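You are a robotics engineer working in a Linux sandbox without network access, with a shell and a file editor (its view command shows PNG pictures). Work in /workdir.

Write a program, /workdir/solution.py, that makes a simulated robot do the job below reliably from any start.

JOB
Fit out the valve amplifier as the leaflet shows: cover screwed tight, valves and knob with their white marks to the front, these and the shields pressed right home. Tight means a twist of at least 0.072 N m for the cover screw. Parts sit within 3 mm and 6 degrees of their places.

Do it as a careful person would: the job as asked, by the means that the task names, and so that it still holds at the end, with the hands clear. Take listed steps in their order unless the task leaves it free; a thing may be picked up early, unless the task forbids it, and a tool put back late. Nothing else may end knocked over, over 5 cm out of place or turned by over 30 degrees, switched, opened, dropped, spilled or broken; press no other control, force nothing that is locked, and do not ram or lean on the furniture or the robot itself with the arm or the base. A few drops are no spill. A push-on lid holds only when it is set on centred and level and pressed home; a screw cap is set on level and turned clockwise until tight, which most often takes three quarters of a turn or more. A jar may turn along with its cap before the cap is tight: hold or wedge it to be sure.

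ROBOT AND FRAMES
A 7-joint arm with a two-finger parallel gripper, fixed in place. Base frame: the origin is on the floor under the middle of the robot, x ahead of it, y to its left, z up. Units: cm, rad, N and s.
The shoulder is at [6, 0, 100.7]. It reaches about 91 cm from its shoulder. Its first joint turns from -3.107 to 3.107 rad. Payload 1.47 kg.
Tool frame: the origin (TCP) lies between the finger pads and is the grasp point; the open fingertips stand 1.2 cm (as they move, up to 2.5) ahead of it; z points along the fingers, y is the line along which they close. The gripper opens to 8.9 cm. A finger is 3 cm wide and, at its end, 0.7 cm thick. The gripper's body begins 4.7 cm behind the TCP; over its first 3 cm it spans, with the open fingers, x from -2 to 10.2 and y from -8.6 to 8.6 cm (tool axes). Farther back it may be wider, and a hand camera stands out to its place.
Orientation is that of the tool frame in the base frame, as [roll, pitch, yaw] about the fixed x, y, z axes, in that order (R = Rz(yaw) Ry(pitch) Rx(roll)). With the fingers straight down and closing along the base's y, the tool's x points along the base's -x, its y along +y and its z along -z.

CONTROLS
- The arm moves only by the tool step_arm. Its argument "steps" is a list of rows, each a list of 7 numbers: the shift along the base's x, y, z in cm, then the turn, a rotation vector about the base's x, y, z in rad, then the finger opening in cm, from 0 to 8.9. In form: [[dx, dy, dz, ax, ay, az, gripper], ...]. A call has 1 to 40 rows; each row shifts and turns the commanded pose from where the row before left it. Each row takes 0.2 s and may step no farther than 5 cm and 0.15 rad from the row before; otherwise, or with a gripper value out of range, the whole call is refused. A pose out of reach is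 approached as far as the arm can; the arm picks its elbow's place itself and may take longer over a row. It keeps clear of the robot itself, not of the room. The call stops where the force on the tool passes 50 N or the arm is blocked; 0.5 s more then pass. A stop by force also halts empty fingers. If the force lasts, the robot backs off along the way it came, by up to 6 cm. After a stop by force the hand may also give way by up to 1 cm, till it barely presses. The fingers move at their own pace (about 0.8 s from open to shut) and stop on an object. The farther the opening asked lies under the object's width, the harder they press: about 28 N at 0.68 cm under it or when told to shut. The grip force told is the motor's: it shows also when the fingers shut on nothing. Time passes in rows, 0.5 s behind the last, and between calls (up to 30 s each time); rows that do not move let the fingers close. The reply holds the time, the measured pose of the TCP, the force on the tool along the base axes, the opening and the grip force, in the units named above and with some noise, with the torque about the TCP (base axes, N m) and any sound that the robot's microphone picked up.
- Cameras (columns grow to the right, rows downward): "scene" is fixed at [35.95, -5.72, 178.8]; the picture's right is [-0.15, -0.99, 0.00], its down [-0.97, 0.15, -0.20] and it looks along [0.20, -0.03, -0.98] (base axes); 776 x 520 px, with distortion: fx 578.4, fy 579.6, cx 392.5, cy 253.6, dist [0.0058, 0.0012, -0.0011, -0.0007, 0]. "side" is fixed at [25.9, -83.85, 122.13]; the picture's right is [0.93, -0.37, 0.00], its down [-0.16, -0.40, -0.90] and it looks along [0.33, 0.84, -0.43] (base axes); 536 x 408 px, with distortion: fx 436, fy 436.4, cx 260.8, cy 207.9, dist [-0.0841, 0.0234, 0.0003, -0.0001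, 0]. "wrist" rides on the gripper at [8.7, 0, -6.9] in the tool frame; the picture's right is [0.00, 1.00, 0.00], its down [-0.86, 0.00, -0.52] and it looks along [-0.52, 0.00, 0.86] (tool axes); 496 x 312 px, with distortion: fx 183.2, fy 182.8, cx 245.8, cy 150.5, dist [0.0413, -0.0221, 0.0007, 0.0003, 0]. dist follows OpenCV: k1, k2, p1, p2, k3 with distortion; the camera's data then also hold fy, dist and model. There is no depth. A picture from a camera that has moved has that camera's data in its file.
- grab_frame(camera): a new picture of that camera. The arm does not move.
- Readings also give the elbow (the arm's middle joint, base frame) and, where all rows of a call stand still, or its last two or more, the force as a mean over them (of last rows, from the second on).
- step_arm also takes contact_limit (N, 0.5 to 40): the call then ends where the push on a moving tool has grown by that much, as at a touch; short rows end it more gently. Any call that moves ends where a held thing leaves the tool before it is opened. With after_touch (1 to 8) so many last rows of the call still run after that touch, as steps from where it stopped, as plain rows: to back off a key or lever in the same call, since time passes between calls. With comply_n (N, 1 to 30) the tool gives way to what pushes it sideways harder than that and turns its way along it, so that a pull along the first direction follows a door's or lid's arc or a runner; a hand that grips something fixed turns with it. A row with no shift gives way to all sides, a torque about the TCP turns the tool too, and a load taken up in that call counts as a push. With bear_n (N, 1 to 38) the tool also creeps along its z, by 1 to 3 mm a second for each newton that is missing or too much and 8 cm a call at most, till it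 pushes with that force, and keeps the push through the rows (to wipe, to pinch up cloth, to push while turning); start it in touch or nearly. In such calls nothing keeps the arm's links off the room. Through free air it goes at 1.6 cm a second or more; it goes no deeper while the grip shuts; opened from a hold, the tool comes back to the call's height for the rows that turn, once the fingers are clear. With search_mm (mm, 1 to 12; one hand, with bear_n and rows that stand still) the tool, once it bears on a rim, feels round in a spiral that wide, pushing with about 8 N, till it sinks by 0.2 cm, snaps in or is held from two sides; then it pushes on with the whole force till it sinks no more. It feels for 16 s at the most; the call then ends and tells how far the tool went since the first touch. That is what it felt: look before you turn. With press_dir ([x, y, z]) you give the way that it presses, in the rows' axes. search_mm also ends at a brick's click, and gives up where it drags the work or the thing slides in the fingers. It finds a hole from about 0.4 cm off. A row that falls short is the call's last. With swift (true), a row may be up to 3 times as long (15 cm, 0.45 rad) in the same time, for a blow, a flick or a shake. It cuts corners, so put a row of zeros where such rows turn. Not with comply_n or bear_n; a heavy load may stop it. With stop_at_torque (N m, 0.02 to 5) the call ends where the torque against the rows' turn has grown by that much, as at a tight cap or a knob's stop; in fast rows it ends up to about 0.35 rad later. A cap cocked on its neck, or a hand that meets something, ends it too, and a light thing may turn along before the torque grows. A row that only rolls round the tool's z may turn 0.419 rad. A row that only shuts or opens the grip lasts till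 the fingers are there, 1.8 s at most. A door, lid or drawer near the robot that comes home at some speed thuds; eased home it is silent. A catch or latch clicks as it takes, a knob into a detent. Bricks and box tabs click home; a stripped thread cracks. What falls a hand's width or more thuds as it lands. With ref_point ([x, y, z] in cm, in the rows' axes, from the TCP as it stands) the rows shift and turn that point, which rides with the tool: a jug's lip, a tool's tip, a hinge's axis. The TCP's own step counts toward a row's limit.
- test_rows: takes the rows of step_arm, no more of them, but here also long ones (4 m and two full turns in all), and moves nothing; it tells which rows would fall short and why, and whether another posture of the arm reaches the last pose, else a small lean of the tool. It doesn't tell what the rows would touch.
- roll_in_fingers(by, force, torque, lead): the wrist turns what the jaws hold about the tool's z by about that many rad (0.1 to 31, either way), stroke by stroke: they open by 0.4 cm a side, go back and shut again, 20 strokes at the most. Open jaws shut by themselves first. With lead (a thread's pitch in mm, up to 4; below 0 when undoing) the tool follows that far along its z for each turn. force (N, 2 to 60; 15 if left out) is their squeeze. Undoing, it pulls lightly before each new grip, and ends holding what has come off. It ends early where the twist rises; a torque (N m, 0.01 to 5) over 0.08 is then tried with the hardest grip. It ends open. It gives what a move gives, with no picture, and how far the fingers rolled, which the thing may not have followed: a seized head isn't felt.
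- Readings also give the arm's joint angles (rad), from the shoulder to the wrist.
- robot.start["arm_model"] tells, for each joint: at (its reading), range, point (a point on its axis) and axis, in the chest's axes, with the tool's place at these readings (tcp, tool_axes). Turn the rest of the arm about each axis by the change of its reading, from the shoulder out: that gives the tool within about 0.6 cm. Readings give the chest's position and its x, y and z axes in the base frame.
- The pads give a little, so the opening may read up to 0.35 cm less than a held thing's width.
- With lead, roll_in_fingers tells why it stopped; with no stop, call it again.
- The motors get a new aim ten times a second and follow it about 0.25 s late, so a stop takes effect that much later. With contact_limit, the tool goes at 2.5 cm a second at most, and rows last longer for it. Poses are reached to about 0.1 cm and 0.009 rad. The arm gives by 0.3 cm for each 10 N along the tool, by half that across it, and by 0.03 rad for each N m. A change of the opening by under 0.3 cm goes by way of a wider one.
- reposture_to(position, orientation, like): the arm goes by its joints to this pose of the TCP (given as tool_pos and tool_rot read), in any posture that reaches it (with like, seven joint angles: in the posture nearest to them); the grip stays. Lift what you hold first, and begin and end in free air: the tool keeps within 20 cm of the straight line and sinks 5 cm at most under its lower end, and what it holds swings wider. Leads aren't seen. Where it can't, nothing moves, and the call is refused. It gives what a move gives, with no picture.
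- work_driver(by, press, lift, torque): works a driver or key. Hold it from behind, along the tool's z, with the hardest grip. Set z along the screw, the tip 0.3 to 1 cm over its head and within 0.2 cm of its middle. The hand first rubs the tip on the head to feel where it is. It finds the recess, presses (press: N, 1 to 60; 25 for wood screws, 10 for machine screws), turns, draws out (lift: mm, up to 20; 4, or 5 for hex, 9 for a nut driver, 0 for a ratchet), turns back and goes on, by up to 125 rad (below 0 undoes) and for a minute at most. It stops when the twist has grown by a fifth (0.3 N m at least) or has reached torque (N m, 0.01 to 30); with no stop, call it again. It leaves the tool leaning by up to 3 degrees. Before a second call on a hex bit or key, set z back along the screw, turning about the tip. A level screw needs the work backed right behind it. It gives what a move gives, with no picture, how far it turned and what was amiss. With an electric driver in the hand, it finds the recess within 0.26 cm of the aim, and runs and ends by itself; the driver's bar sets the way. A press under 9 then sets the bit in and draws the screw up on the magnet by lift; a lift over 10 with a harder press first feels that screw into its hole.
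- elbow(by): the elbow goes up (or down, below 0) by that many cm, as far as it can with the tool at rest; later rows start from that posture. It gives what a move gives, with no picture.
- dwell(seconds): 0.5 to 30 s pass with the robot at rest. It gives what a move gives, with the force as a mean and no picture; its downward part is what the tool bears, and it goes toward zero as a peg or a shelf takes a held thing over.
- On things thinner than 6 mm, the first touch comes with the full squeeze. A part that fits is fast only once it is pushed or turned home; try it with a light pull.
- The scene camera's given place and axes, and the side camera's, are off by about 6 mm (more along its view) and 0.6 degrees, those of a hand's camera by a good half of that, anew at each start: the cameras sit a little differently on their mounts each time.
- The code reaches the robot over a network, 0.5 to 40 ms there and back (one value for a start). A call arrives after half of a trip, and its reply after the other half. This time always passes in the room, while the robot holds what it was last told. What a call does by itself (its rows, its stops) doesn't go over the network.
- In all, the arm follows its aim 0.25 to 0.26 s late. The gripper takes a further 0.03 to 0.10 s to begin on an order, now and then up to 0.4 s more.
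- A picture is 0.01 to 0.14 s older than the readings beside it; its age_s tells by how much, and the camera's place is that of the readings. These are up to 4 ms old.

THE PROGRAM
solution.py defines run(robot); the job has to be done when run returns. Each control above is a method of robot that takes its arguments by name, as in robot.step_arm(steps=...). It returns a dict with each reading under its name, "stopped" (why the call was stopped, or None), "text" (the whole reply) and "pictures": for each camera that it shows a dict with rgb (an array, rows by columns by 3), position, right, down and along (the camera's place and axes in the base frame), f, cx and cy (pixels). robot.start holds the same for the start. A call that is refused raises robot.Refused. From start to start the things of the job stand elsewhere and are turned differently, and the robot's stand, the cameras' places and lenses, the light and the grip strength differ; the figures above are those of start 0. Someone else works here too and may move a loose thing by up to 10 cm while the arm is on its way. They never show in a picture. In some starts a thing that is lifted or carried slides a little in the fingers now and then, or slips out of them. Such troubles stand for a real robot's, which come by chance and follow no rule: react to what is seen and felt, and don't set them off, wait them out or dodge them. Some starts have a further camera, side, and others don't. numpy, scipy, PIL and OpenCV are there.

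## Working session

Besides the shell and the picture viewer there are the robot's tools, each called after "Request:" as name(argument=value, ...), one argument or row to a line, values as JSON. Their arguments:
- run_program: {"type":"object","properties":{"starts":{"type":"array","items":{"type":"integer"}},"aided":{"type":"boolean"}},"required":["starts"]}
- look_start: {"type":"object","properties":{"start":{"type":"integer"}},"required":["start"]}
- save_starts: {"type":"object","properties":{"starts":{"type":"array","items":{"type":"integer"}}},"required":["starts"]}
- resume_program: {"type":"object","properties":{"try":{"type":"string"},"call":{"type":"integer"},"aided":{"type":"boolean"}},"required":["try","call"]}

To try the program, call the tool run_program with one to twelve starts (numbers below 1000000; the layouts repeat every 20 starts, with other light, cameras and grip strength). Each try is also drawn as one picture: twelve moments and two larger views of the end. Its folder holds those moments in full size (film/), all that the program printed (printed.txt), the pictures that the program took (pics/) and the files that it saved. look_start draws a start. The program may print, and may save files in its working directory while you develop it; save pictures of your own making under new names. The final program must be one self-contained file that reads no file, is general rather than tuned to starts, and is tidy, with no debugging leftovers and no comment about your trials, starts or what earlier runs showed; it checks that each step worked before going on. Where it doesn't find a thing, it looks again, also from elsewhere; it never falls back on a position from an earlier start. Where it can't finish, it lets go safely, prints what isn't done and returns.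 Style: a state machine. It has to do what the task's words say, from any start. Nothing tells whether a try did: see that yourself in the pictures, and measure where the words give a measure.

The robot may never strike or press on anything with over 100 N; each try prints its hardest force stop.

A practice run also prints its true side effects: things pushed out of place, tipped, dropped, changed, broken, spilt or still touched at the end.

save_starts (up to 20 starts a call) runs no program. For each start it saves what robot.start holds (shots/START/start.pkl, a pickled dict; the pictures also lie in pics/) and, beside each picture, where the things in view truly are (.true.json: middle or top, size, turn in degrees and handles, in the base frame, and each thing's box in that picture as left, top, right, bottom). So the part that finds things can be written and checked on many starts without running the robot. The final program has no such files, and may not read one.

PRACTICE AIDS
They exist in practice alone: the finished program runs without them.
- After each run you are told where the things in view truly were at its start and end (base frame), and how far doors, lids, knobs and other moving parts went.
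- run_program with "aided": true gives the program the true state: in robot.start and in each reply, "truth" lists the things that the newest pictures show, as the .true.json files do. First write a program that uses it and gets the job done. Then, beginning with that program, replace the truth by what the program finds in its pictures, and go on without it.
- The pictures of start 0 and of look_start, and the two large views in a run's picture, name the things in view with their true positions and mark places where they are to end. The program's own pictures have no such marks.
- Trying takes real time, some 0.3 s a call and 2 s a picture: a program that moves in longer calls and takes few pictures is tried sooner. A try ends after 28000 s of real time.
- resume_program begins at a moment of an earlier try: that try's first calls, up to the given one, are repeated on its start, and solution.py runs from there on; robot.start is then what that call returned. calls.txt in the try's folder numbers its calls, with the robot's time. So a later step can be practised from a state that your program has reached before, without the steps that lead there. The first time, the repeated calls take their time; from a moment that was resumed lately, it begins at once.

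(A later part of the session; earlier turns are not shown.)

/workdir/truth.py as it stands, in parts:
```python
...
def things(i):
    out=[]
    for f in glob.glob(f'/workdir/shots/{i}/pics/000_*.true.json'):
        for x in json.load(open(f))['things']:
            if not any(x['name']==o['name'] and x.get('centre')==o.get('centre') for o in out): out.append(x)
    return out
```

```bash
cd /workdir; ls runs/002_start0 runs/002_start0/*/ | head -70; cut -c1-250 runs/002_start0/calls.txt | sed -n 14,24p; python3 -c "
import pickle,numpy as np
from scipy.spatial.transform import Rotation as Rot
np.set_printoptions(precision=3,suppress=True,linewidth=200)
L=pickle.load(open('runs/002_start0/log.pkl','rb'))
for l in L[:12]:
    w=l['pic'];R=l['R']
    print(l['tag'],R.T@(w['position']-l['p']),R.T@w['along'],R.T@w['right'],w['age_s'])
print(L[7]['last']['text']); print(L[8]['last']['text']); print(L[7]['d'].keys(), L[7]['d']['taken'])
"
```

```text
runs/002_start0:
calls.txt
film
film.png
log.pkl
pics
printed.txt
solution.py

runs/002_start0/film/:
00_0s.png
01_6s.png
02_6s.png
03_12s.png
04_18s.png
05_24s.png
06_24s.png
07_30s.png
08_36s.png
09_43s.png
10_43s.png
11_43s.png

runs/002_start0/pics/:
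000_scene.json
000_scene.png
000_side.json
000_side.png
000_wrist.json
000_wrist.png
003_wrist.json
003_wrist.png
006_wrist.json
006_wrist.png
008_wrist.json
008_wrist.png
010_wrist.json
010_wrist.png
012_wrist.json
012_wrist.png
015_wrist.json
015_wrist.png
017_wrist.json
017_wrist.png
021_wrist.json
021_wrist.png
023_wrist.json
023_wrist.png
025_wrist.json
025_wrist.png
028_wrist.json
028_wrist.png
031_wrist.json
031_wrist.png
033_wrist.json
033_wrist.png
036_wrist.json
036_wrist.png
038_wrist.json
038_wrist.png
040_wrist.json
040_wrist.png
043_wrist.json
043_wrist.png
045_wrist.json
045_wrist.png
047_wrist.json
047_wrist.png
050_wrist.json
050_wrist.png
14 13.9 s step_arm
15 13.9 s grab_frame
16 15.3 s step_arm
17 17.8 s step_arm
18 17.8 s grab_frame
19 18.9 s step_arm
20 18.9 s grab_frame
21 19.6 s step_arm
22 19.6 s grab_frame
23 20.3 s step_arm
24 21.8 s step_arm
chassis_top [ 8.64  -0.038 -7.094] [-0.517  0.001  0.856] [ 0.001  1.    -0.   ] 0.065
chassis_top2 [ 8.613 -0.064 -7.129] [-0.516  0.001  0.856] [ 0.     1.    -0.001] 0.062
chassis_obl [ 8.56  -0.052 -7.05 ] [-0.517 -0.     0.856] [-0.  1. -0.] 0.083
chassis_front [ 8.603 -0.046 -7.101] [-0.517  0.     0.856] [ 0.  1. -0.] 0.061
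chassis_frontl [ 8.544 -0.072 -7.033] [-0.516  0.001  0.856] [ 0.     1.    -0.001] 0.073
chassis_back [ 8.568 -0.045 -7.026] [-0.517  0.002  0.856] [-0.     1.    -0.002] 0.074
chassis_back_top [ 8.643 -0.041 -7.102] [-0.517 -0.001  0.856] [-0.001  1.     0.   ] 0.077
cover [ 8.541 -0.055 -7.03 ] [-0.517  0.     0.856] [-0.     1.    -0.001] 0.093
cover_top [ 8.599 -0.035 -7.079] [-0.517 -0.     0.856] [-0.  1. -0.] 0.087
screws_top [ 8.561 -0.035 -7.081] [-0.516 -0.001  0.857] [-0.001  1.     0.   ] 0.062
driver [ 8.515 -0.034 -7.003] [-0.517 -0.001  0.856] [-0.     1.     0.001] 0.087
driver_top [ 8.567 -0.043 -7.053] [-0.516 -0.001  0.857] [-0.001  1.     0.   ] 0.074
t: 17.8
tool_pos: [49.53, -32.92, 83.51]
tool_rot: [-3.14, 0.007, 3.14]
force: [0.1, 0.0, 0.2]
moment: [0.01, -0.01, -0.01]
finger_gap: 8.87
gripper_force: 0.0
joint angles: [-1.719, 1.319, 1.578, 1.808, -1.326, 1.511, -3.058]
elbow: [7.16, -28.83, 108.23]
joints allow a turn about the tool's z of: [6.283, 0.0]
chest position: [-0.01, 0.02, 100.7]
chest axes: [[1.0, -0.0001, 0.0], [0.0001, 1.0, 0.0], [0.0, 0.0, 1.0]]
t: 18.9
tool_pos: [51.92, -33.04, 82.54]
tool_rot: [3.141, -0.192, 3.136]
force: [0.9, -0.5, -0.1]
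moment: [-0.02, 0.04, 0.0]
finger_gap: 8.87
gripper_force: 0.1
joint angles: [-1.442, 1.538, 1.731, 1.508, -1.531, 1.923, -3.06]
elbow: [15.03, -28.58, 102.43]
out of reach, approached as far as the arm can: row 2 (row 2: joint 7 at its end (1 is at the shoulder); short by 0.8 cm and 0.052 rad)
joints allow a turn about the tool's z of: [6.109, 0.0]
chest position: [-0.01, 0.02, 100.7]
chest axes: [[1.0, 0.0001, 0.0], [-0.0001, 1.0, 0.0], [0.0, 0.0, 1.0]]
dict_keys(['stopped', 'text', 'taken', 'truth']) 
```

```bash
cd /workdir; cat > dev/mont.py <<'E'
import sys,pickle,cv2,numpy as np
def mont(ims,out,cols=2,scale=1.5,labels=None):
    ims=[cv2.resize(i,None,fx=scale,fy=scale,interpolation=cv2.INTER_CUBIC) for i in ims]
    h=max(i.shape[0] for i in ims);w=max(i.shape[1] for i in ims)
    rows=(len(ims)+cols-1)//cols
    M=np.zeros((rows*h,cols*w,3),np.uint8)
    for k,i in enumerate(ims):
        i=i.copy()
        if labels: cv2.putText(i,str(labels[k]),(4,16),0,0.5,(255,255,0),1)
        M[(k//cols)*h:(k//cols)*h+i.shape[0],(k%cols)*w:(k%cols)*w+i.shape[1]]=i
    cv2.imwrite(out,M[:,:,::-1])
if __name__=='__main__':
    L=pickle.load(open(sys.argv[1]+'/log.pkl','rb'))
    idx=eval(sys.argv[2]); sc=float(sys.argv[3]) if len(sys.argv)>3 else 1.5
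    cols=int(sys.argv[4]) if len(sys.argv)>4 else 2
    mont([L[i]['pic']['rgb'] for i in idx],'v/a.png',cols,sc,[f"{i} {L[i]['tag']}" for i in idx])
E
python3 dev/mont.py runs/002_start0 "[1,3,4,5,6,7]" 1.6
```

```text
(no output)
```

View /workdir/v/a.png

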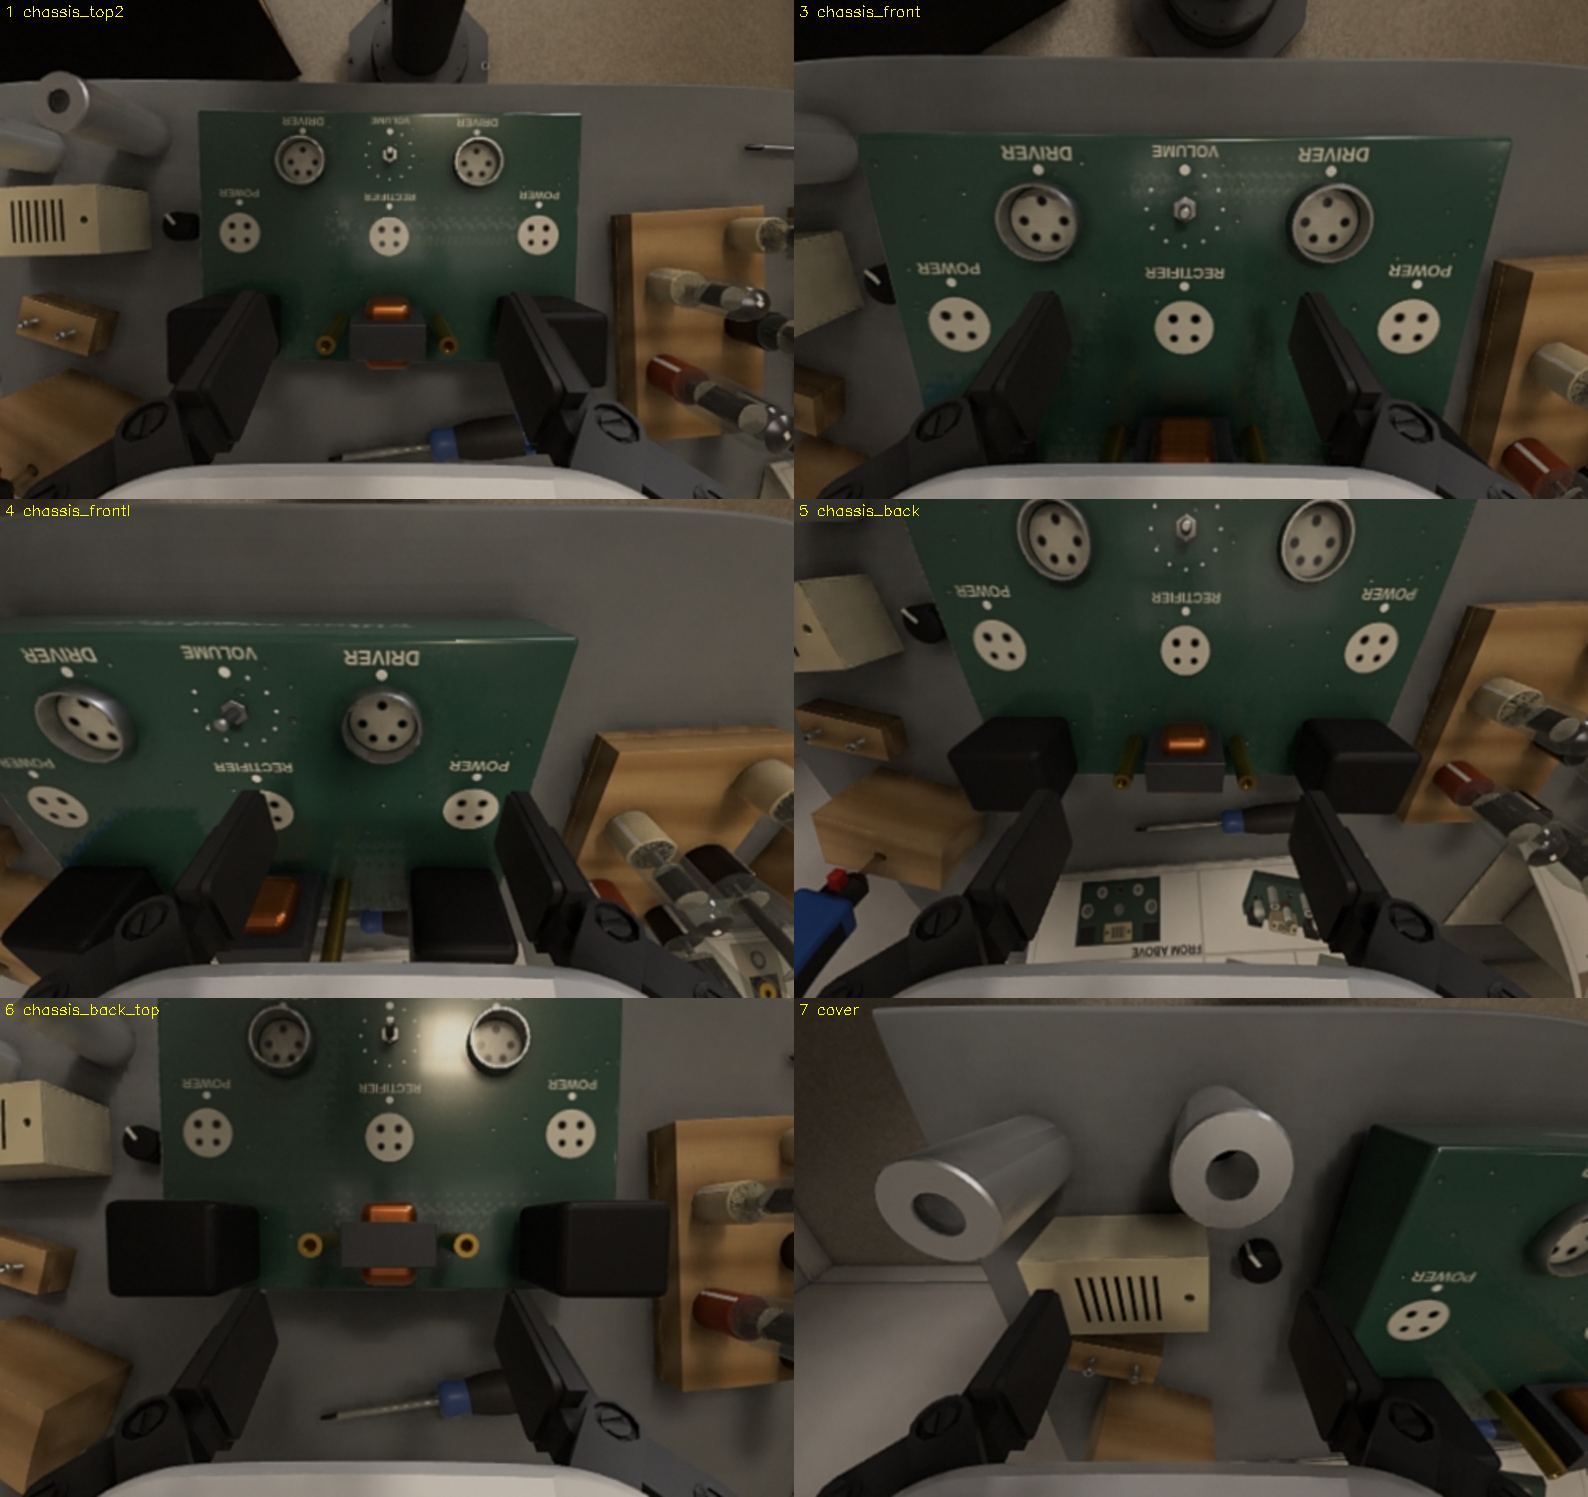

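```bash
cd /workdir; cat > dev/cam.py <<'E'
import numpy as np, cv2
def K(p): return np.array([[p['f'],0,p['cx']],[0,p.get('fy',p['f']),p['cy']],[0,0,1.0]])
def Rc(p): return np.array([p['right'],p['down'],p['along']],float).T
def ray(p,uv):
    n=cv2.undistortPoints(np.array(uv,float).reshape(-1,1,2),K(p),np.array(p['dist'],float)).reshape(-1,2)
    return np.c_[n,np.ones(len(n))]@Rc(p).T
def onz(p,uv,z):
    r=ray(p,uv); o=np.array(p['position'])
    return o+r*((z-o[2])/r[:,2:3])
def proj(p,X):
    c=(np.array(X,float).reshape(-1,3)-p['position'])@Rc(p)
    return cv2.projectPoints(c,np.zeros(3),np.zeros(3),K(p),np.array(p['dist'],float))[0].reshape(-1,2)
E
python3 -c "
import sys; sys.path.insert(0,'dev')
from cam import *; from truth import *
for i in range(20):
    d=pickle.load(open(f'/workdir/shots/{i}/start.pkl','rb')); p=d['pictures']['scene']
    h=cv2.cvtColor(p['rgb'],cv2.COLOR_RGB2HSV)
    m=((h[...,0]>100)&(h[...,0]<125)&(h[...,1]>140)&(h[...,2]>40)).astype('u1')
    m=cv2.morphologyEx(m,cv2.MORPH_CLOSE,np.ones((9,9),'u1'))
    n,lab,st,ce=cv2.connectedComponentsWithStats(m); k=1+np.argmax(st[1:,4])
    mm=cv2.erode((lab==k).astype('u1'),np.ones((5,5),'u1'))
    g=p['rgb'][...,0].astype(float)*mm; y,x=np.unravel_index(np.argmax(cv2.GaussianBlur(g,(0,0),1.5)),g.shape)
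    P=onz(p,[x,y],95.6)[0]
    T=things(i); ch=[x for x in T if x['name']=='amplifier chassis'][0]
    r=lambda q: round(float(np.hypot(q[0]-6,q[1])),1)
    a=np.radians(ch['yaw']+90); c=np.array(ch['centre'][:2]); u=np.array([np.cos(a),np.sin(a)]); v=np.array([-u[1],u[0]])
    yel=c+[8.9,46.5]
    print(i,'blue',np.round(P[:2],1),r(P),'yellow~',r(yel),'posts',[r(c+7*u+s*3.6*v) for s in(-1,1)],'screws',[r(x['centre']) for x in T if x['name']=='cover screw'],'knob',[r(x['centre']) for x in T if 'knob' in x['name']],'valve max',max(r(x['centre']) for x in T if x['name'].endswith('valve')),'min',min(r(x['centre']) for x in T if 'centre' in x))
"
```

```text
0 blue [ 71.4 -35.3] 74.4 yellow~ 68.5 posts [56.0, 55.0] screws [67.6, 68.7] knob [54.4] valve max 67.8 min 48.5
1 blue [ 65.6 -27.1] 65.5 yellow~ 67.3 posts [44.8, 45.1] screws [56.2, 58.3] knob [52.0] valve max 57.1 min 34.2
2 blue [ 84.1 -18.1] 80.1 yellow~ 85.5 posts [64.9, 65.7] screws [71.5, 72.5] knob [76.4] valve max 73.2 min 52.1
3 blue [ 74.4 -25. ] 72.8 yellow~ 71.5 posts [55.2, 54.8] screws [63.8, 67.2] knob [63.8] valve max 71.2 min 45.0
4 blue [ 79.9 -33.1] 80.9 yellow~ 72.7 posts [60.9, 60.0] screws [74.9, 77.3] knob [68.7] valve max 65.3 min 50.5
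5 blue [ 72.5 -25.4] 71.2 yellow~ 71.5 posts [55.2, 54.8] screws [65.8, 67.0] knob [69.6] valve max 66.7 min 44.9
6 blue [ 62.4 -31.5] 64.6 yellow~ 57.5 posts [47.8, 45.8] screws [67.0, 69.9] knob [52.8] valve max 56.3 min 40.0
7 blue [ 81.7 -27.8] 80.7 yellow~ 81.6 posts [67.4, 66.0] screws [74.0, 75.7] knob [64.3] valve max 72.3 min 56.8
8 blue [ 81.7 -23.6] 79.3 yellow~ 79.6 posts [65.1, 64.8] screws [73.9, 75.3] knob [71.5] valve max 71.1 min 55.4
9 blue [ 82.4 -37. ] 84.9 yellow~ 74.4 posts [62.1, 61.0] screws [75.4] knob [70.0] valve max 70.4 min 52.9
10 blue [ 87.5 -29.4] 86.7 yellow~ 77.0 posts [65.8, 64.9] screws [70.9, 72.8] knob [72.9] valve max 76.6 min 57.7
11 blue [ 81.6 -18. ] 77.7 yellow~ 79.3 posts [47.6, 47.5] screws [] knob [63.7] valve max 78.4 min 47.1
12 blue [ 78.2 -35.8] 80.6 yellow~ 72.7 posts [60.9, 60.0] screws [] knob [69.8] valve max 62.7 min 48.4
13 blue [ 26.7 -63.6] 66.9 yellow~ 39.1 posts [47.0, 46.6] screws [58.7, 61.0] knob [54.4] valve max 54.1 min 37.2
14 blue [ 74.9 -35.8] 77.6 yellow~ 68.5 posts [56.0, 55.0] screws [69.0, 71.2] knob [56.4] valve max 68.7 min 48.5
15 blue [ 67.6 -30.8] 68.9 yellow~ 67.6 posts [50.2, 49.8] screws [61.3, 62.4] knob [64.7] valve max 59.8 min 39.5
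16 blue [ 81.  -17.5] 77.0 yellow~ 78.5 posts [59.8, 60.1] screws [68.7, 70.8] knob [67.8] valve max 70.2 min 48.4
17 blue [ 83.5 -22.9] 80.8 yellow~ 79.6 posts [65.1, 64.8] screws [73.5, 75.5] knob [71.2] valve max 71.7 min 54.7
18 blue [ 76.  -24.1] 74.0 yellow~ 78.5 posts [59.8, 60.1] screws [69.4, 70.0] knob [68.8] valve max 68.1 min 48.2
19 blue [ 67.7 -21.8] 65.5 yellow~ 70.9 posts [49.8, 50.1] screws [58.6, 60.3] knob [55.3] valve max 61.3 min 40.3
```

```bash
cd /workdir; cat > dev/base.py <<'E'
import math, pickle, time
import numpy as np, cv2
from scipy.spatial.transform import Rotation as Rot
np.set_printoptions(precision=3, suppress=True, linewidth=200)

def rz(a):
    c, s = math.cos(a), math.sin(a)
    return np.array([[c, -s, 0], [s, c, 0], [0, 0, 1.0]])
def ry(a):
    c, s = math.cos(a), math.sin(a)
    return np.array([[c, 0, s], [0, 1.0, 0], [-s, 0, c]])
def rod(v):
    return cv2.Rodrigues(np.asarray(v, float))[0]
def logr(R):
    return Rot.from_matrix(R).as_rotvec()
def tool_R(yaw=0.0, tilt=0.0):
    """camera towards yaw; tilt>0 swings the fingers towards the camera side"""
    return rz(yaw) @ ry(-tilt) @ np.diag([1.0, -1.0, -1.0])
CAM_P = np.array([8.66, 0, -7.05]); CAM_A = np.array([-0.5168, 0, 0.856])
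class Kin:
    def __init__(s, start):
        m = start['arm_model']; o = np.array(start['chest position']); C = np.array(start['chest axes']).T
        s.q0 = np.array(m['at']); s.lim = np.array(m['range'])
        s.pt = np.array(m['point']) @ C.T + o; s.ax = np.array(m['axis']) @ C.T
        s.ax /= np.linalg.norm(s.ax, axis=1)[:, None]
        s.p0 = C @ m['tcp'] + o; s.R0 = Rot.from_euler('xyz', start['tool_rot']).as_matrix()
    def fk(s, q):
        R = np.eye(3); t = np.zeros(3); P = np.empty((7, 3)); A = np.empty((7, 3))
        for i in range(7):
            P[i] = R @ s.pt[i] + t; A[i] = R @ s.ax[i]
            Q = rod(A[i] * (q[i] - s.q0[i])); R = Q @ R; t = Q @ (t - P[i]) + P[i]
        return R @ s.p0 + t, R @ s.R0, P, A
    def ik(s, p, R, q=None):
        if q is None:
            az = math.atan2(p[1], p[0] - s.pt[0][0]); psi = (math.atan2(R[0, 1], -R[1, 1]) - az + math.pi) % (2 * math.pi) - math.pi
            q = np.array([az, 0.3, 0, 1.6, 0, 1.2, -psi])
        q = q.copy(); free = [0, 1, 3, 4, 5, 6]
        for it in range(40):
            pp, RR, P, A = s.fk(q)
            e = np.r_[p - pp, 30 * logr(R @ RR.T)]
            if np.abs(e).max() < 0.02: return q
            J = np.vstack([np.cross(A, pp - P).T, 30 * A.T])[:, free]
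            dq = np.linalg.solve(J.T @ J + 1.0 * np.eye(6), J.T @ e)
            q[free] += dq * min(1, 0.5 / np.abs(dq).max())
            q[3] = max(q[3], 0.45)
        return None
class Arm:
    def __init__(s, robot):
        s.r = robot; s.log = []; s.take(robot.start); s.grip = min(8.9, robot.start['finger_gap'])
        s.cp, s.cR = s.p.copy(), s.R.copy(); s.kin = Kin(robot.start)
    def take(s, d):
        s.last = d
        if 'tool_pos' in d:
            s.p = np.array(d['tool_pos'], float); s.R = Rot.from_euler('xyz', d['tool_rot']).as_matrix(); s.q = np.array(d['joint angles'])
        return d
    def send(s, rows, **kw):
        while rows:
            d = s.take(s.r.step_arm(steps=rows[:40], **kw)); rows = rows[40:]
            if d['stopped'] or 'out of reach' in d['text']:
                print('STOP', d['text'].replace('\n', ' | ')); s.cp, s.cR = s.p.copy(), s.R.copy(); return False
        return True
    def move(s, p, R=None, grip=None, lin=4.5, ang=0.14, hold=0, **kw):
        if R is None: R = s.cR
        if grip is not None: s.grip = grip
        dp = np.array(p) - s.cp; rv = logr(R @ s.cR.T)
        n = max(1, math.ceil(np.linalg.norm(dp) / lin), math.ceil(np.linalg.norm(rv) / ang))
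        rows = [[*map(float, dp / n), *map(float, rv / n), float(s.grip)]] * n + [[0, 0, 0, 0, 0, 0, float(s.grip)]] * hold
        if s.send(rows, **kw): s.cp, s.cR = np.array(p, float), R
        return s.last
    def jmove(s, p, R, hold=1):
        q1 = s.kin.ik(np.array(p, float), R)
        if q1 is None or (q1 < s.kin.lim[:, 0]).any() or (q1 > s.kin.lim[:, 1]).any():
            print('NO IK', p, q1); return False
        q0 = s.q; n = 2
        e0 = s.cp - s.kin.fk(q0)[0]; r0 = logr(s.cR @ s.kin.fk(q0)[1].T)
        while True:
            poses = [(s.cp, s.cR)]
            for k in range(1, n):
                f = k / n; pp, RR = s.kin.fk(q0 + (q1 - q0) * f)[:2]; pp = pp + e0 * (1 - f)
                pp[2] = max(pp[2], s.cp[2] + (p[2] - s.cp[2]) * f)
                poses.append((pp, rod(r0 * (1 - f)) @ RR))
            poses.append((np.array(p, float), R))
            rows = np.array([[*(b[0] - a[0]), *logr(b[1] @ a[1].T), s.grip] for a, b in zip(poses, poses[1:])])
            if np.linalg.norm(rows[:, :3], axis=1).max() < 4.8 and np.linalg.norm(rows[:, 3:6], axis=1).max() < 0.145: break
            n += 1
        ok = s.send(rows.tolist() + [[0, 0, 0, 0, 0, 0, float(s.grip)]] * hold)
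        if ok: s.cp, s.cR = np.array(p, float), R
        s.qwant = q1
        return ok
    def shot(s, tag='', cam='wrist'):
        d = s.r.grab_frame(camera=cam)
        s.log.append(dict(tag=tag, cam=cam, pic=d['pictures'][cam], p=s.p.copy(), R=s.R.copy(), cp=s.cp.copy(), cR=s.cR.copy(), d={k: v for k, v in d.items() if k != 'pictures'}, last={k: v for k, v in s.last.items() if k != 'pictures'}))
        return d
    def view(s, target, dist, yaw=0.0, tilt=0.0, tag='', via=None):
        R = tool_R(yaw, tilt)
        p = np.array(target) - R @ (CAM_A * dist + CAM_P)
        if via:
            s.move([s.cp[0], s.cp[1], max(via, s.cp[2])])
            if not s.jmove([p[0], p[1], max(via, p[2])], R): return
            s.move(p, R, hold=2)
        elif not s.jmove(p, R, hold=2): return
        s.take(s.r.dwell(seconds=0.5))
        print(tag, np.round(p, 2), np.round(s.p - p, 2), np.round(logr(s.R @ R.T), 4), s.q, s.q - s.qwant)
        return s.shot(tag)
    def save(s):
        pickle.dump(s.log, open('log.pkl', 'wb'))
E
cat > dev/e2.py <<'E'
def run(robot):
    a = Arm(robot)
    H = math.pi / 2
    a.view([60, 20, 80], 24, 0.3, 0.5, 'rack_top', via=104)
    a.shot('g', 'side'); a.shot('g', 'scene')
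    a.view([57.8, 16.3, 78], 20, -2.0, 0.0, 'rack_a')
    a.view([53.3, 23.3, 78], 16, -2.5, -0.2, 'rack_b', via=98)
    a.view([53.3, 23.3, 78], 16, 2.7, -0.2, 'rack_c', via=104)
    a.view([53.8, -8, 78], 22, 0, 0.5, 'ch0', via=104)
    a.view([53.8, -8, 78], 22, H, 0.3, 'ch90')
    a.view([53.8, -8, 78], 22, 2.6, 0.3, 'ch150')
    a.view([53.8, -8, 78], 22, -H, 0.3, 'ch-90')
    a.view([53.8, -8, 78], 22, -2.6, 0.3, 'ch-150')
    a.view([53.8, -8, 78], 22, 0, 0.0, 'ch0b')
    a.view([52.9, -27.6, 74], 19, -0.3, 0.5, 'knob_top', via=96)
    a.view([62, -38.5, 76], 17, -2.0, 0.3, 'screws', via=104)
    a.view([71.4, -35.3, 88], 24, 2.3, -0.5, 'driver', via=104)
    a.view([71.4, -35.3, 90], 22, -0.5, 0.6, 'driver_top', via=108)
    a.view([71.4, -35.3, 88], 24, 1.6, -0.4, 'driver_side', via=108)
    a.view([87, -12, 95], 24, 2.7, -0.4, 'leaflet', via=108)
    a.view([89, -17, 99], 16, 2.7, -0.4, 'leaflet2', via=108)
    a.save()
E
cat dev/base.py dev/e2.py > solution.py; python3 -c "
import sys; sys.path.insert(0,'dev')
from base import *
d=pickle.load(open('shots/0/start.pkl','rb')); k=Kin(d)
print(k.fk(k.q0)[:2]); t=time.time(); print(k.ik(np.array([50,0,90.]),tool_R(0.5,0.3)),time.time()-t); print(tool_R(0,.3))
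L=pickle.load(open('runs/002_start0/log.pkl','rb'))
for l in L: p,R=k.fk(np.array(l['last']['joint angles']))[:2]; print(p-l['p'],logr(R@l['R'].T))
"
```

```text
(array([ 35.292,  31.196, 102.24 ]), array([[-1.   ,  0.002,  0.   ],
       [ 0.002,  1.   ,  0.   ],
       [ 0.   ,  0.   , -1.   ]]))
[-0.043 -0.154  0.     2.502  0.295  0.555 -0.777] 0.0013594627380371094
[[ 0.955  0.     0.296]
 [ 0.    -1.     0.   ]
 [ 0.296  0.    -0.955]]
[-0.039  0.043 -0.05 ] [0.001 0.    0.001]
[0.019 0.008 0.024] [ 0.002 -0.001 -0.001]
[-0.035  0.    -0.048] [-0.001  0.    -0.001]
[-0.039  0.02  -0.012] [ 0.001  0.    -0.002]
[-0.014 -0.047 -0.03 ] [ 0.001  0.001 -0.002]
[-0.021 -0.009 -0.006] [ 0.002 -0.001 -0.001]
[ 0.005 -0.024  0.06 ] [-0.002 -0.002 -0.002]
[0.035 0.059 0.029] [ 0.001 -0.001  0.   ]
[-0.052 -0.039 -0.009] [ 0.001 -0.001 -0.002]
[ 0.03   0.105 -0.046] [0.002 0.001 0.001]
[-0.036  0.008  0.002] [-0.001  0.001 -0.002]
[-0.06   0.007 -0.067] [ 0.001  0.002 -0.002]
[-0.02  -0.013  0.022] [ 0.002 -0.    -0.001]
[ 0.019 -0.081  0.053] [-0.    -0.001 -0.002]
[-0.015  0.017 -0.009] [0.002 0.    0.   ]
[-0.     0.053 -0.024] [0.001 0.001 0.   ]
[-0.035  0.052  0.017] [ 0.002  0.    -0.001]
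[ 0.087 -0.039  0.005] [ 0.    -0.001 -0.003]
[0.014 0.01  0.006] [ 0.001 -0.001 -0.001]
[-0.006  0.007 -0.018] [ 0.    -0.001 -0.   ]
```

Request:
run_program(
  starts=[0],
)

```text
start 0: the program ran to its end; ended at 99 s after 63 calls; force stops 0; side effects: none; picture: runs/003_start0/film.png
truly, at the start (base frame, cm): amplifier chassis middle [53.8, -8.0, 78.5], turned -90.0 degrees; transformer cover middle [52.6, -36.4, 75.6], turned -88.0 degrees; cover screw middle [62.6, -36.9, 75.6], turned 164.0 degrees; cover screw middle [61.6, -40.3, 75.6], turned 164.0 degrees; volume knob middle [52.9, -27.6, 73.9], turned -50.0 degrees; rectifier valve middle [65.8, 16.9, 79.5], turned -141.0 degrees; driver valve middle [53.3, 23.3, 78.6], turned 159.0 degrees; driver valve middle [57.8, 16.3, 78.6], turned -126.0 degrees; power valve middle [61.3, 23.8, 80.4], turned 144.0 degrees; power valve middle [69.3, 24.3, 80.4], turned -161.0 degrees; valve shield middle [44.2, -31.2, 77.1], turned 180.0 degrees; valve shield middle [45.7, -41.5, 77.1], turned 179.0 degrees; cross screwdriver middle [45.0, 36.0, 74.5], turned -90.0 degrees; electric cross screwdriver middle [62.7, 38.5, 88.9], turned -90.0 degrees; woofer screw middle [52.3, 33.1, 75.6], turned 180.0 degrees; woofer screw middle [52.3, 36.7, 75.6], turned 180.0 degrees
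truly, at the end (base frame, cm): amplifier chassis middle [53.8, -8.0, 78.5], turned -90.0 degrees; transformer cover middle [52.6, -36.4, 75.6], turned -88.0 degrees; cover screw middle [62.6, -36.9, 75.6], turned 164.0 degrees; cover screw middle [61.6, -40.3, 75.6], turned 164.0 degrees; volume knob middle [52.9, -27.6, 73.9], turned -50.0 degrees; rectifier valve middle [65.8, 16.9, 79.5], turned -141.0 degrees; driver valve middle [53.3, 23.3, 78.6], turned 159.0 degrees; driver valve middle [57.8, 16.3, 78.6], turned -126.0 degrees; power valve middle [61.3, 23.8, 80.4], turned 144.0 degrees; power valve middle [69.3, 24.3, 80.4], turned -161.0 degrees; valve shield middle [44.2, -31.2, 77.1], turned 180.0 degrees; valve shield middle [45.7, -41.5, 77.1], turned 179.0 degrees; amplifier leaflet middle [91.8, -5.2, 86.3], turned -83.0 degrees; electric cross screwdriver middle [72.3, -36.3, 88.9], turned -113.0 degrees; cross screwdriver middle [74.1, -4.0, 74.5], turned -79.0 degrees; way bar (green end pushed in: it drives in; red: o middle [71.9, -36.1, 83.8], slid to 0.5 (shut -0.5, open 0.5)
truly, parts that move: way bar (green end pushed in: it drives in; red: o slides from -5 (shut) to 5 (open) mm: 5 at the start, 5 to 5 on the way, 5 at the end; electric cross screwdriver shaft turns from 0 (shut) to 360 (open) degrees: -0 at the start, -0 to -0 on the way, -0 at the end
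  0.171 -0.039 -0.305  0.033]
rack_a [57.1  14.78 88.07] [0.06 0.07 0.11] [0.002 0.003 0.   ] [ 0.466  0.305 -0.201  1.913  0.077  0.934  2.229] [ 0.184  0.009 -0.201 -0.008  0.077  0.01  -0.052]
rack_b [52.55 22.74 84.59] [-0.18 -0.21  0.35] [-0.002 -0.     0.004] [ 0.571  0.202 -0.129  2.224  0.127  0.525  2.841] [ 0.13   0.189 -0.129  0.178  0.076 -0.362 -0.07 ]
rack_c [52.45 23.7  84.59] [-0.05 -0.13 -0.32] [-0.003  0.002 -0.003] [ 0.503  0.265  0.014  2.124 -0.278  0.658 -1.969] [-0.037  0.215  0.014  0.316 -0.098 -0.519  0.131]
ch0 [50.53 -8.   89.64] [-0.05 -0.09 -0.11] [-0.     0.001  0.002] [ 0.122 -0.182 -0.302  2.665  0.23   0.161 -0.408] [ 0.333  0.245 -0.302  0.234  0.064 -0.493 -0.089]
ch90 [53.8  -8.89 90.06] [-0.01 -0.07 -0.13] [ 0.002 -0.002  0.002] [ 0.065  0.209 -0.393  2.     0.417  1.084 -2.119] [ 0.368  0.017 -0.393 -0.005  0.088  0.023 -0.066]
ch150 [54.57 -8.46 90.06] [ 0.07 -0.02 -0.02] [ 0.001 -0.001 -0.001] [ 0.044  0.38  -0.304  1.724  0.201  1.347 -2.93 ] [ 0.26   0.015 -0.304 -0.006  0.104  0.014 -0.076]
ch-90 [53.8  -7.11 90.06] [ 0.   -0.11 -0.18] [ 0.003 -0.001  0.002] [ 0.871  0.194 -0.941  2.133 -0.18   0.881  1.623] [ 0.902  0.076 -0.941  0.013  0.198 -0.048 -0.147]
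ch-150 [54.57 -7.54 90.06] [-0.1   0.01 -0.19] [-0.001  0.002  0.003] [ 0.754  0.518 -0.984  1.798  0.229  1.279  2.292] [ 0.83   0.193 -0.984  0.004  0.409  0.005 -0.306]
ch0b [56.51 -8.   89.78] [-0.05 -0.17 -0.07] [-0.    -0.003  0.005] [ 0.318  0.237 -0.51   1.99   0.141  0.946 -0.265] [ 0.475  0.026 -0.51   0.004  0.141  0.001 -0.107]
knob_top [ 49.65 -26.6   82.64] [-0.1  -0.01 -0.14] [0.002 0.001 0.004] [ 0.058  0.255 -0.525  2.356  1.255  0.197 -1.325] [ 0.623  0.371 -0.525 -0.023  0.935 -0.215 -0.795]
NO IK [np.float64(62.8726608847542), np.float64(-36.59320117970301), 104] None
driver [ 64.9  -28.03  98.05] [-0.22  0.02  0.09] [0.004 0.002 0.001] [ 0.079  0.351 -0.538  1.784 -0.052  0.602 -2.656] [ 0.468  0.08  -0.538  0.124  0.252 -0.175 -0.136]
driver_top [ 67.52 -33.18 101.25] [-0.16 -0.15 -0.02] [0.    0.003 0.   ] [ 0.169  0.508 -0.803  1.637  0.618  0.592 -0.379] [ 0.663  0.17  -0.803  0.11   0.623 -0.085 -0.387]
NO IK [np.float64(71.14589037976891), np.float64(-26.6011841070191), 108] None
leaflet [ 79.13  -8.28 105.97] [-0.23 -0.15 -0.01] [-0.001 -0.003  0.002] [ 0.075  0.698 -0.281  0.944  0.056  1.136 -2.824] [ 0.145 -0.04  -0.281  0.152  0.206 -0.104 -0.075]
NO IK [np.float64(86.98594854635837), np.float64(-16.047902231428466), 108] None
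```

```bash
cd /workdir; python3 -c "
import pickle
L=pickle.load(open('runs/003_start0/log.pkl','rb')); print([(i,l['tag']) for i,l in enumerate(L)])"; python3 dev/mont.py runs/003_start0 "[0,3,4,5,13,15]" 1.6
```

```text
[(0, 'rack_top'), (1, 'g'), (2, 'g'), (3, 'rack_a'), (4, 'rack_b'), (5, 'rack_c'), (6, 'ch0'), (7, 'ch90'), (8, 'ch150'), (9, 'ch-90'), (10, 'ch-150'), (11, 'ch0b'), (12, 'knob_top'), (13, 'driver'), (14, 'driver_top'), (15, 'leaflet')]
```

View /workdir/v/a.png

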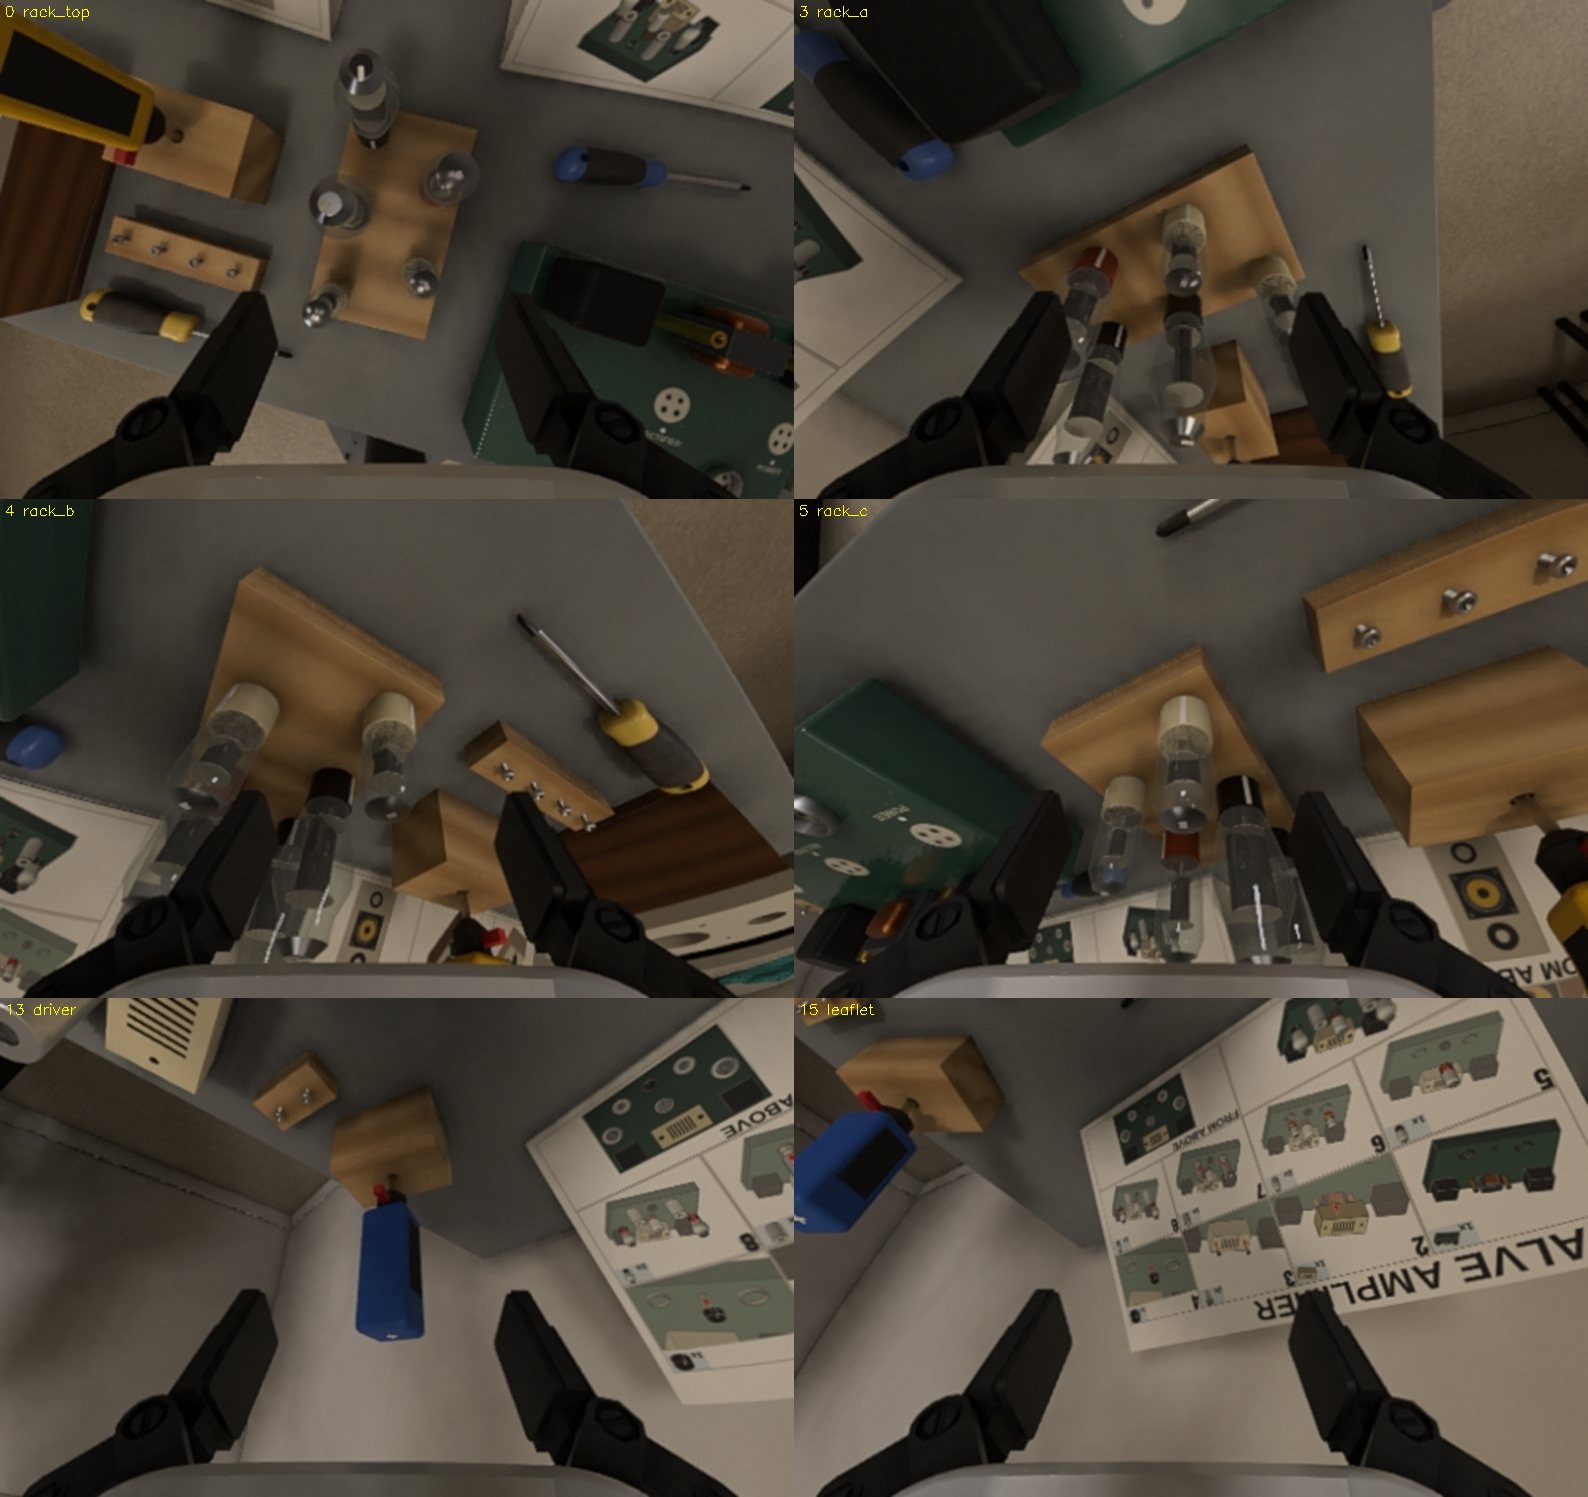

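```bash
cd /workdir; python3 -c "
import sys; sys.path.insert(0,'dev')
from mont import *
L=pickle.load(open('runs/003_start0/log.pkl','rb'))
g=lambda i:L[i]['pic']['rgb']
def b(im,k=1.5): return np.clip(im*k,0,255).astype('u1')
mont([b(g(3)[100:300,150:350]),b(g(5)[100:300,150:350]),b(g(4)[100:300,90:290]),b(g(1)[0:200,130:330])],'v/a.png',2,3.8)
"
```

```text
(no output)
```

View /workdir/v/a.png

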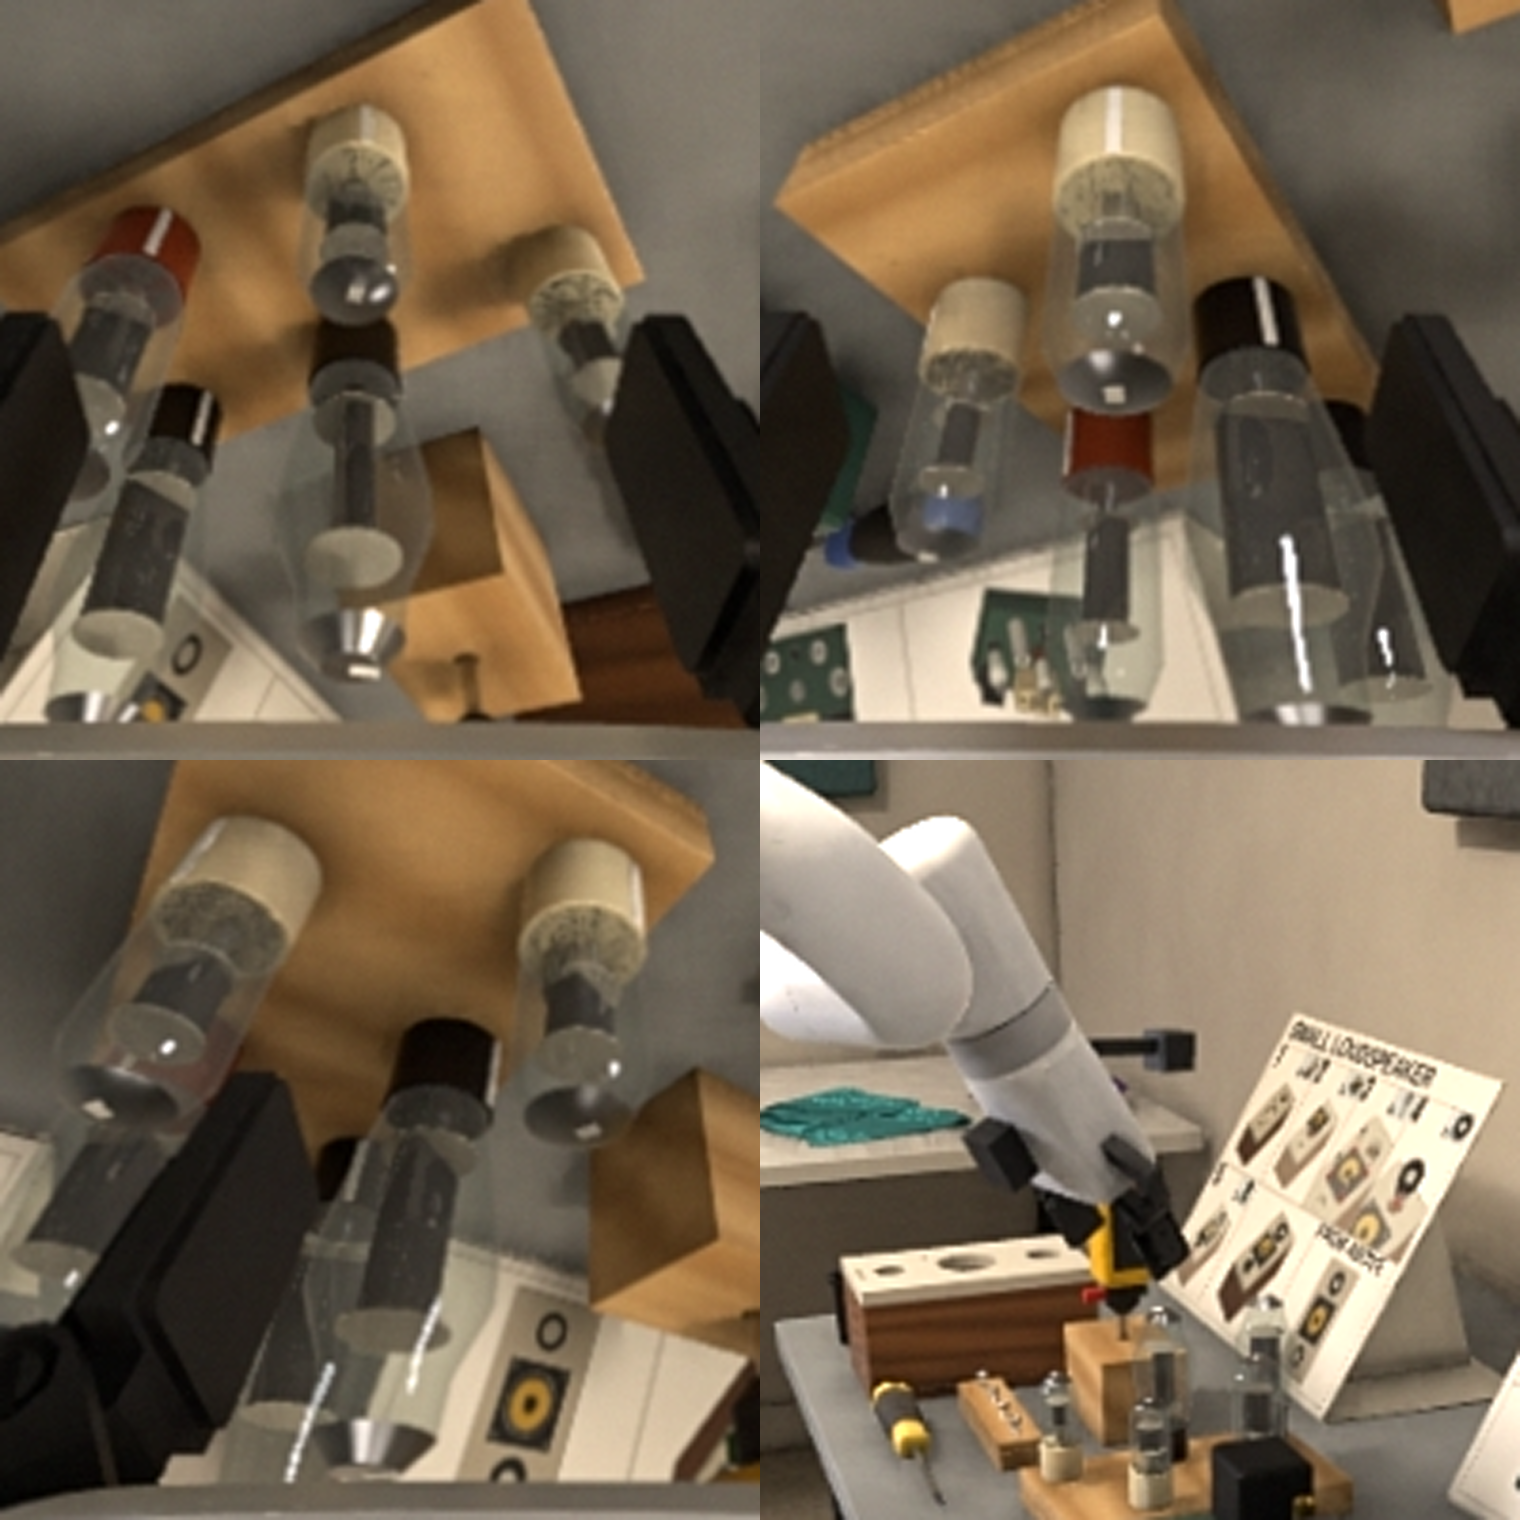

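```bash
cd /workdir; python3 -c "
import sys; sys.path.insert(0,'dev')
from mont import *; from cam import *
L=pickle.load(open('runs/003_start0/log.pkl','rb'))
out=[]
for i,(x0,y0,w) in ((1,(150,20,150)),(2,(60,130,220))):
    l=L[i]; p=l['pic']; s=760/w
    im=cv2.resize(np.clip(p['rgb'][y0:y0+w,x0:x0+w]*1.5,0,255).astype('u1'),(760,760),interpolation=cv2.INTER_CUBIC)
    for x in (-10,-5,0,5,10):
        for z in (0,-5,-10,-15):
            uv=(proj(p,l['p']+l['R']@[x,0,z])[0]-[x0,y0]+.5)*s
            cv2.circle(im,tuple(int(v) for v in uv),3,(255,0,0),-1); cv2.putText(im,f'{x},{z}',tuple(int(v)+4 for v in uv),0,.45,(0,255,0),1)
    out.append(im)
mont(out,'v/a.png',2,1)
"
```

```text
(no output)
```

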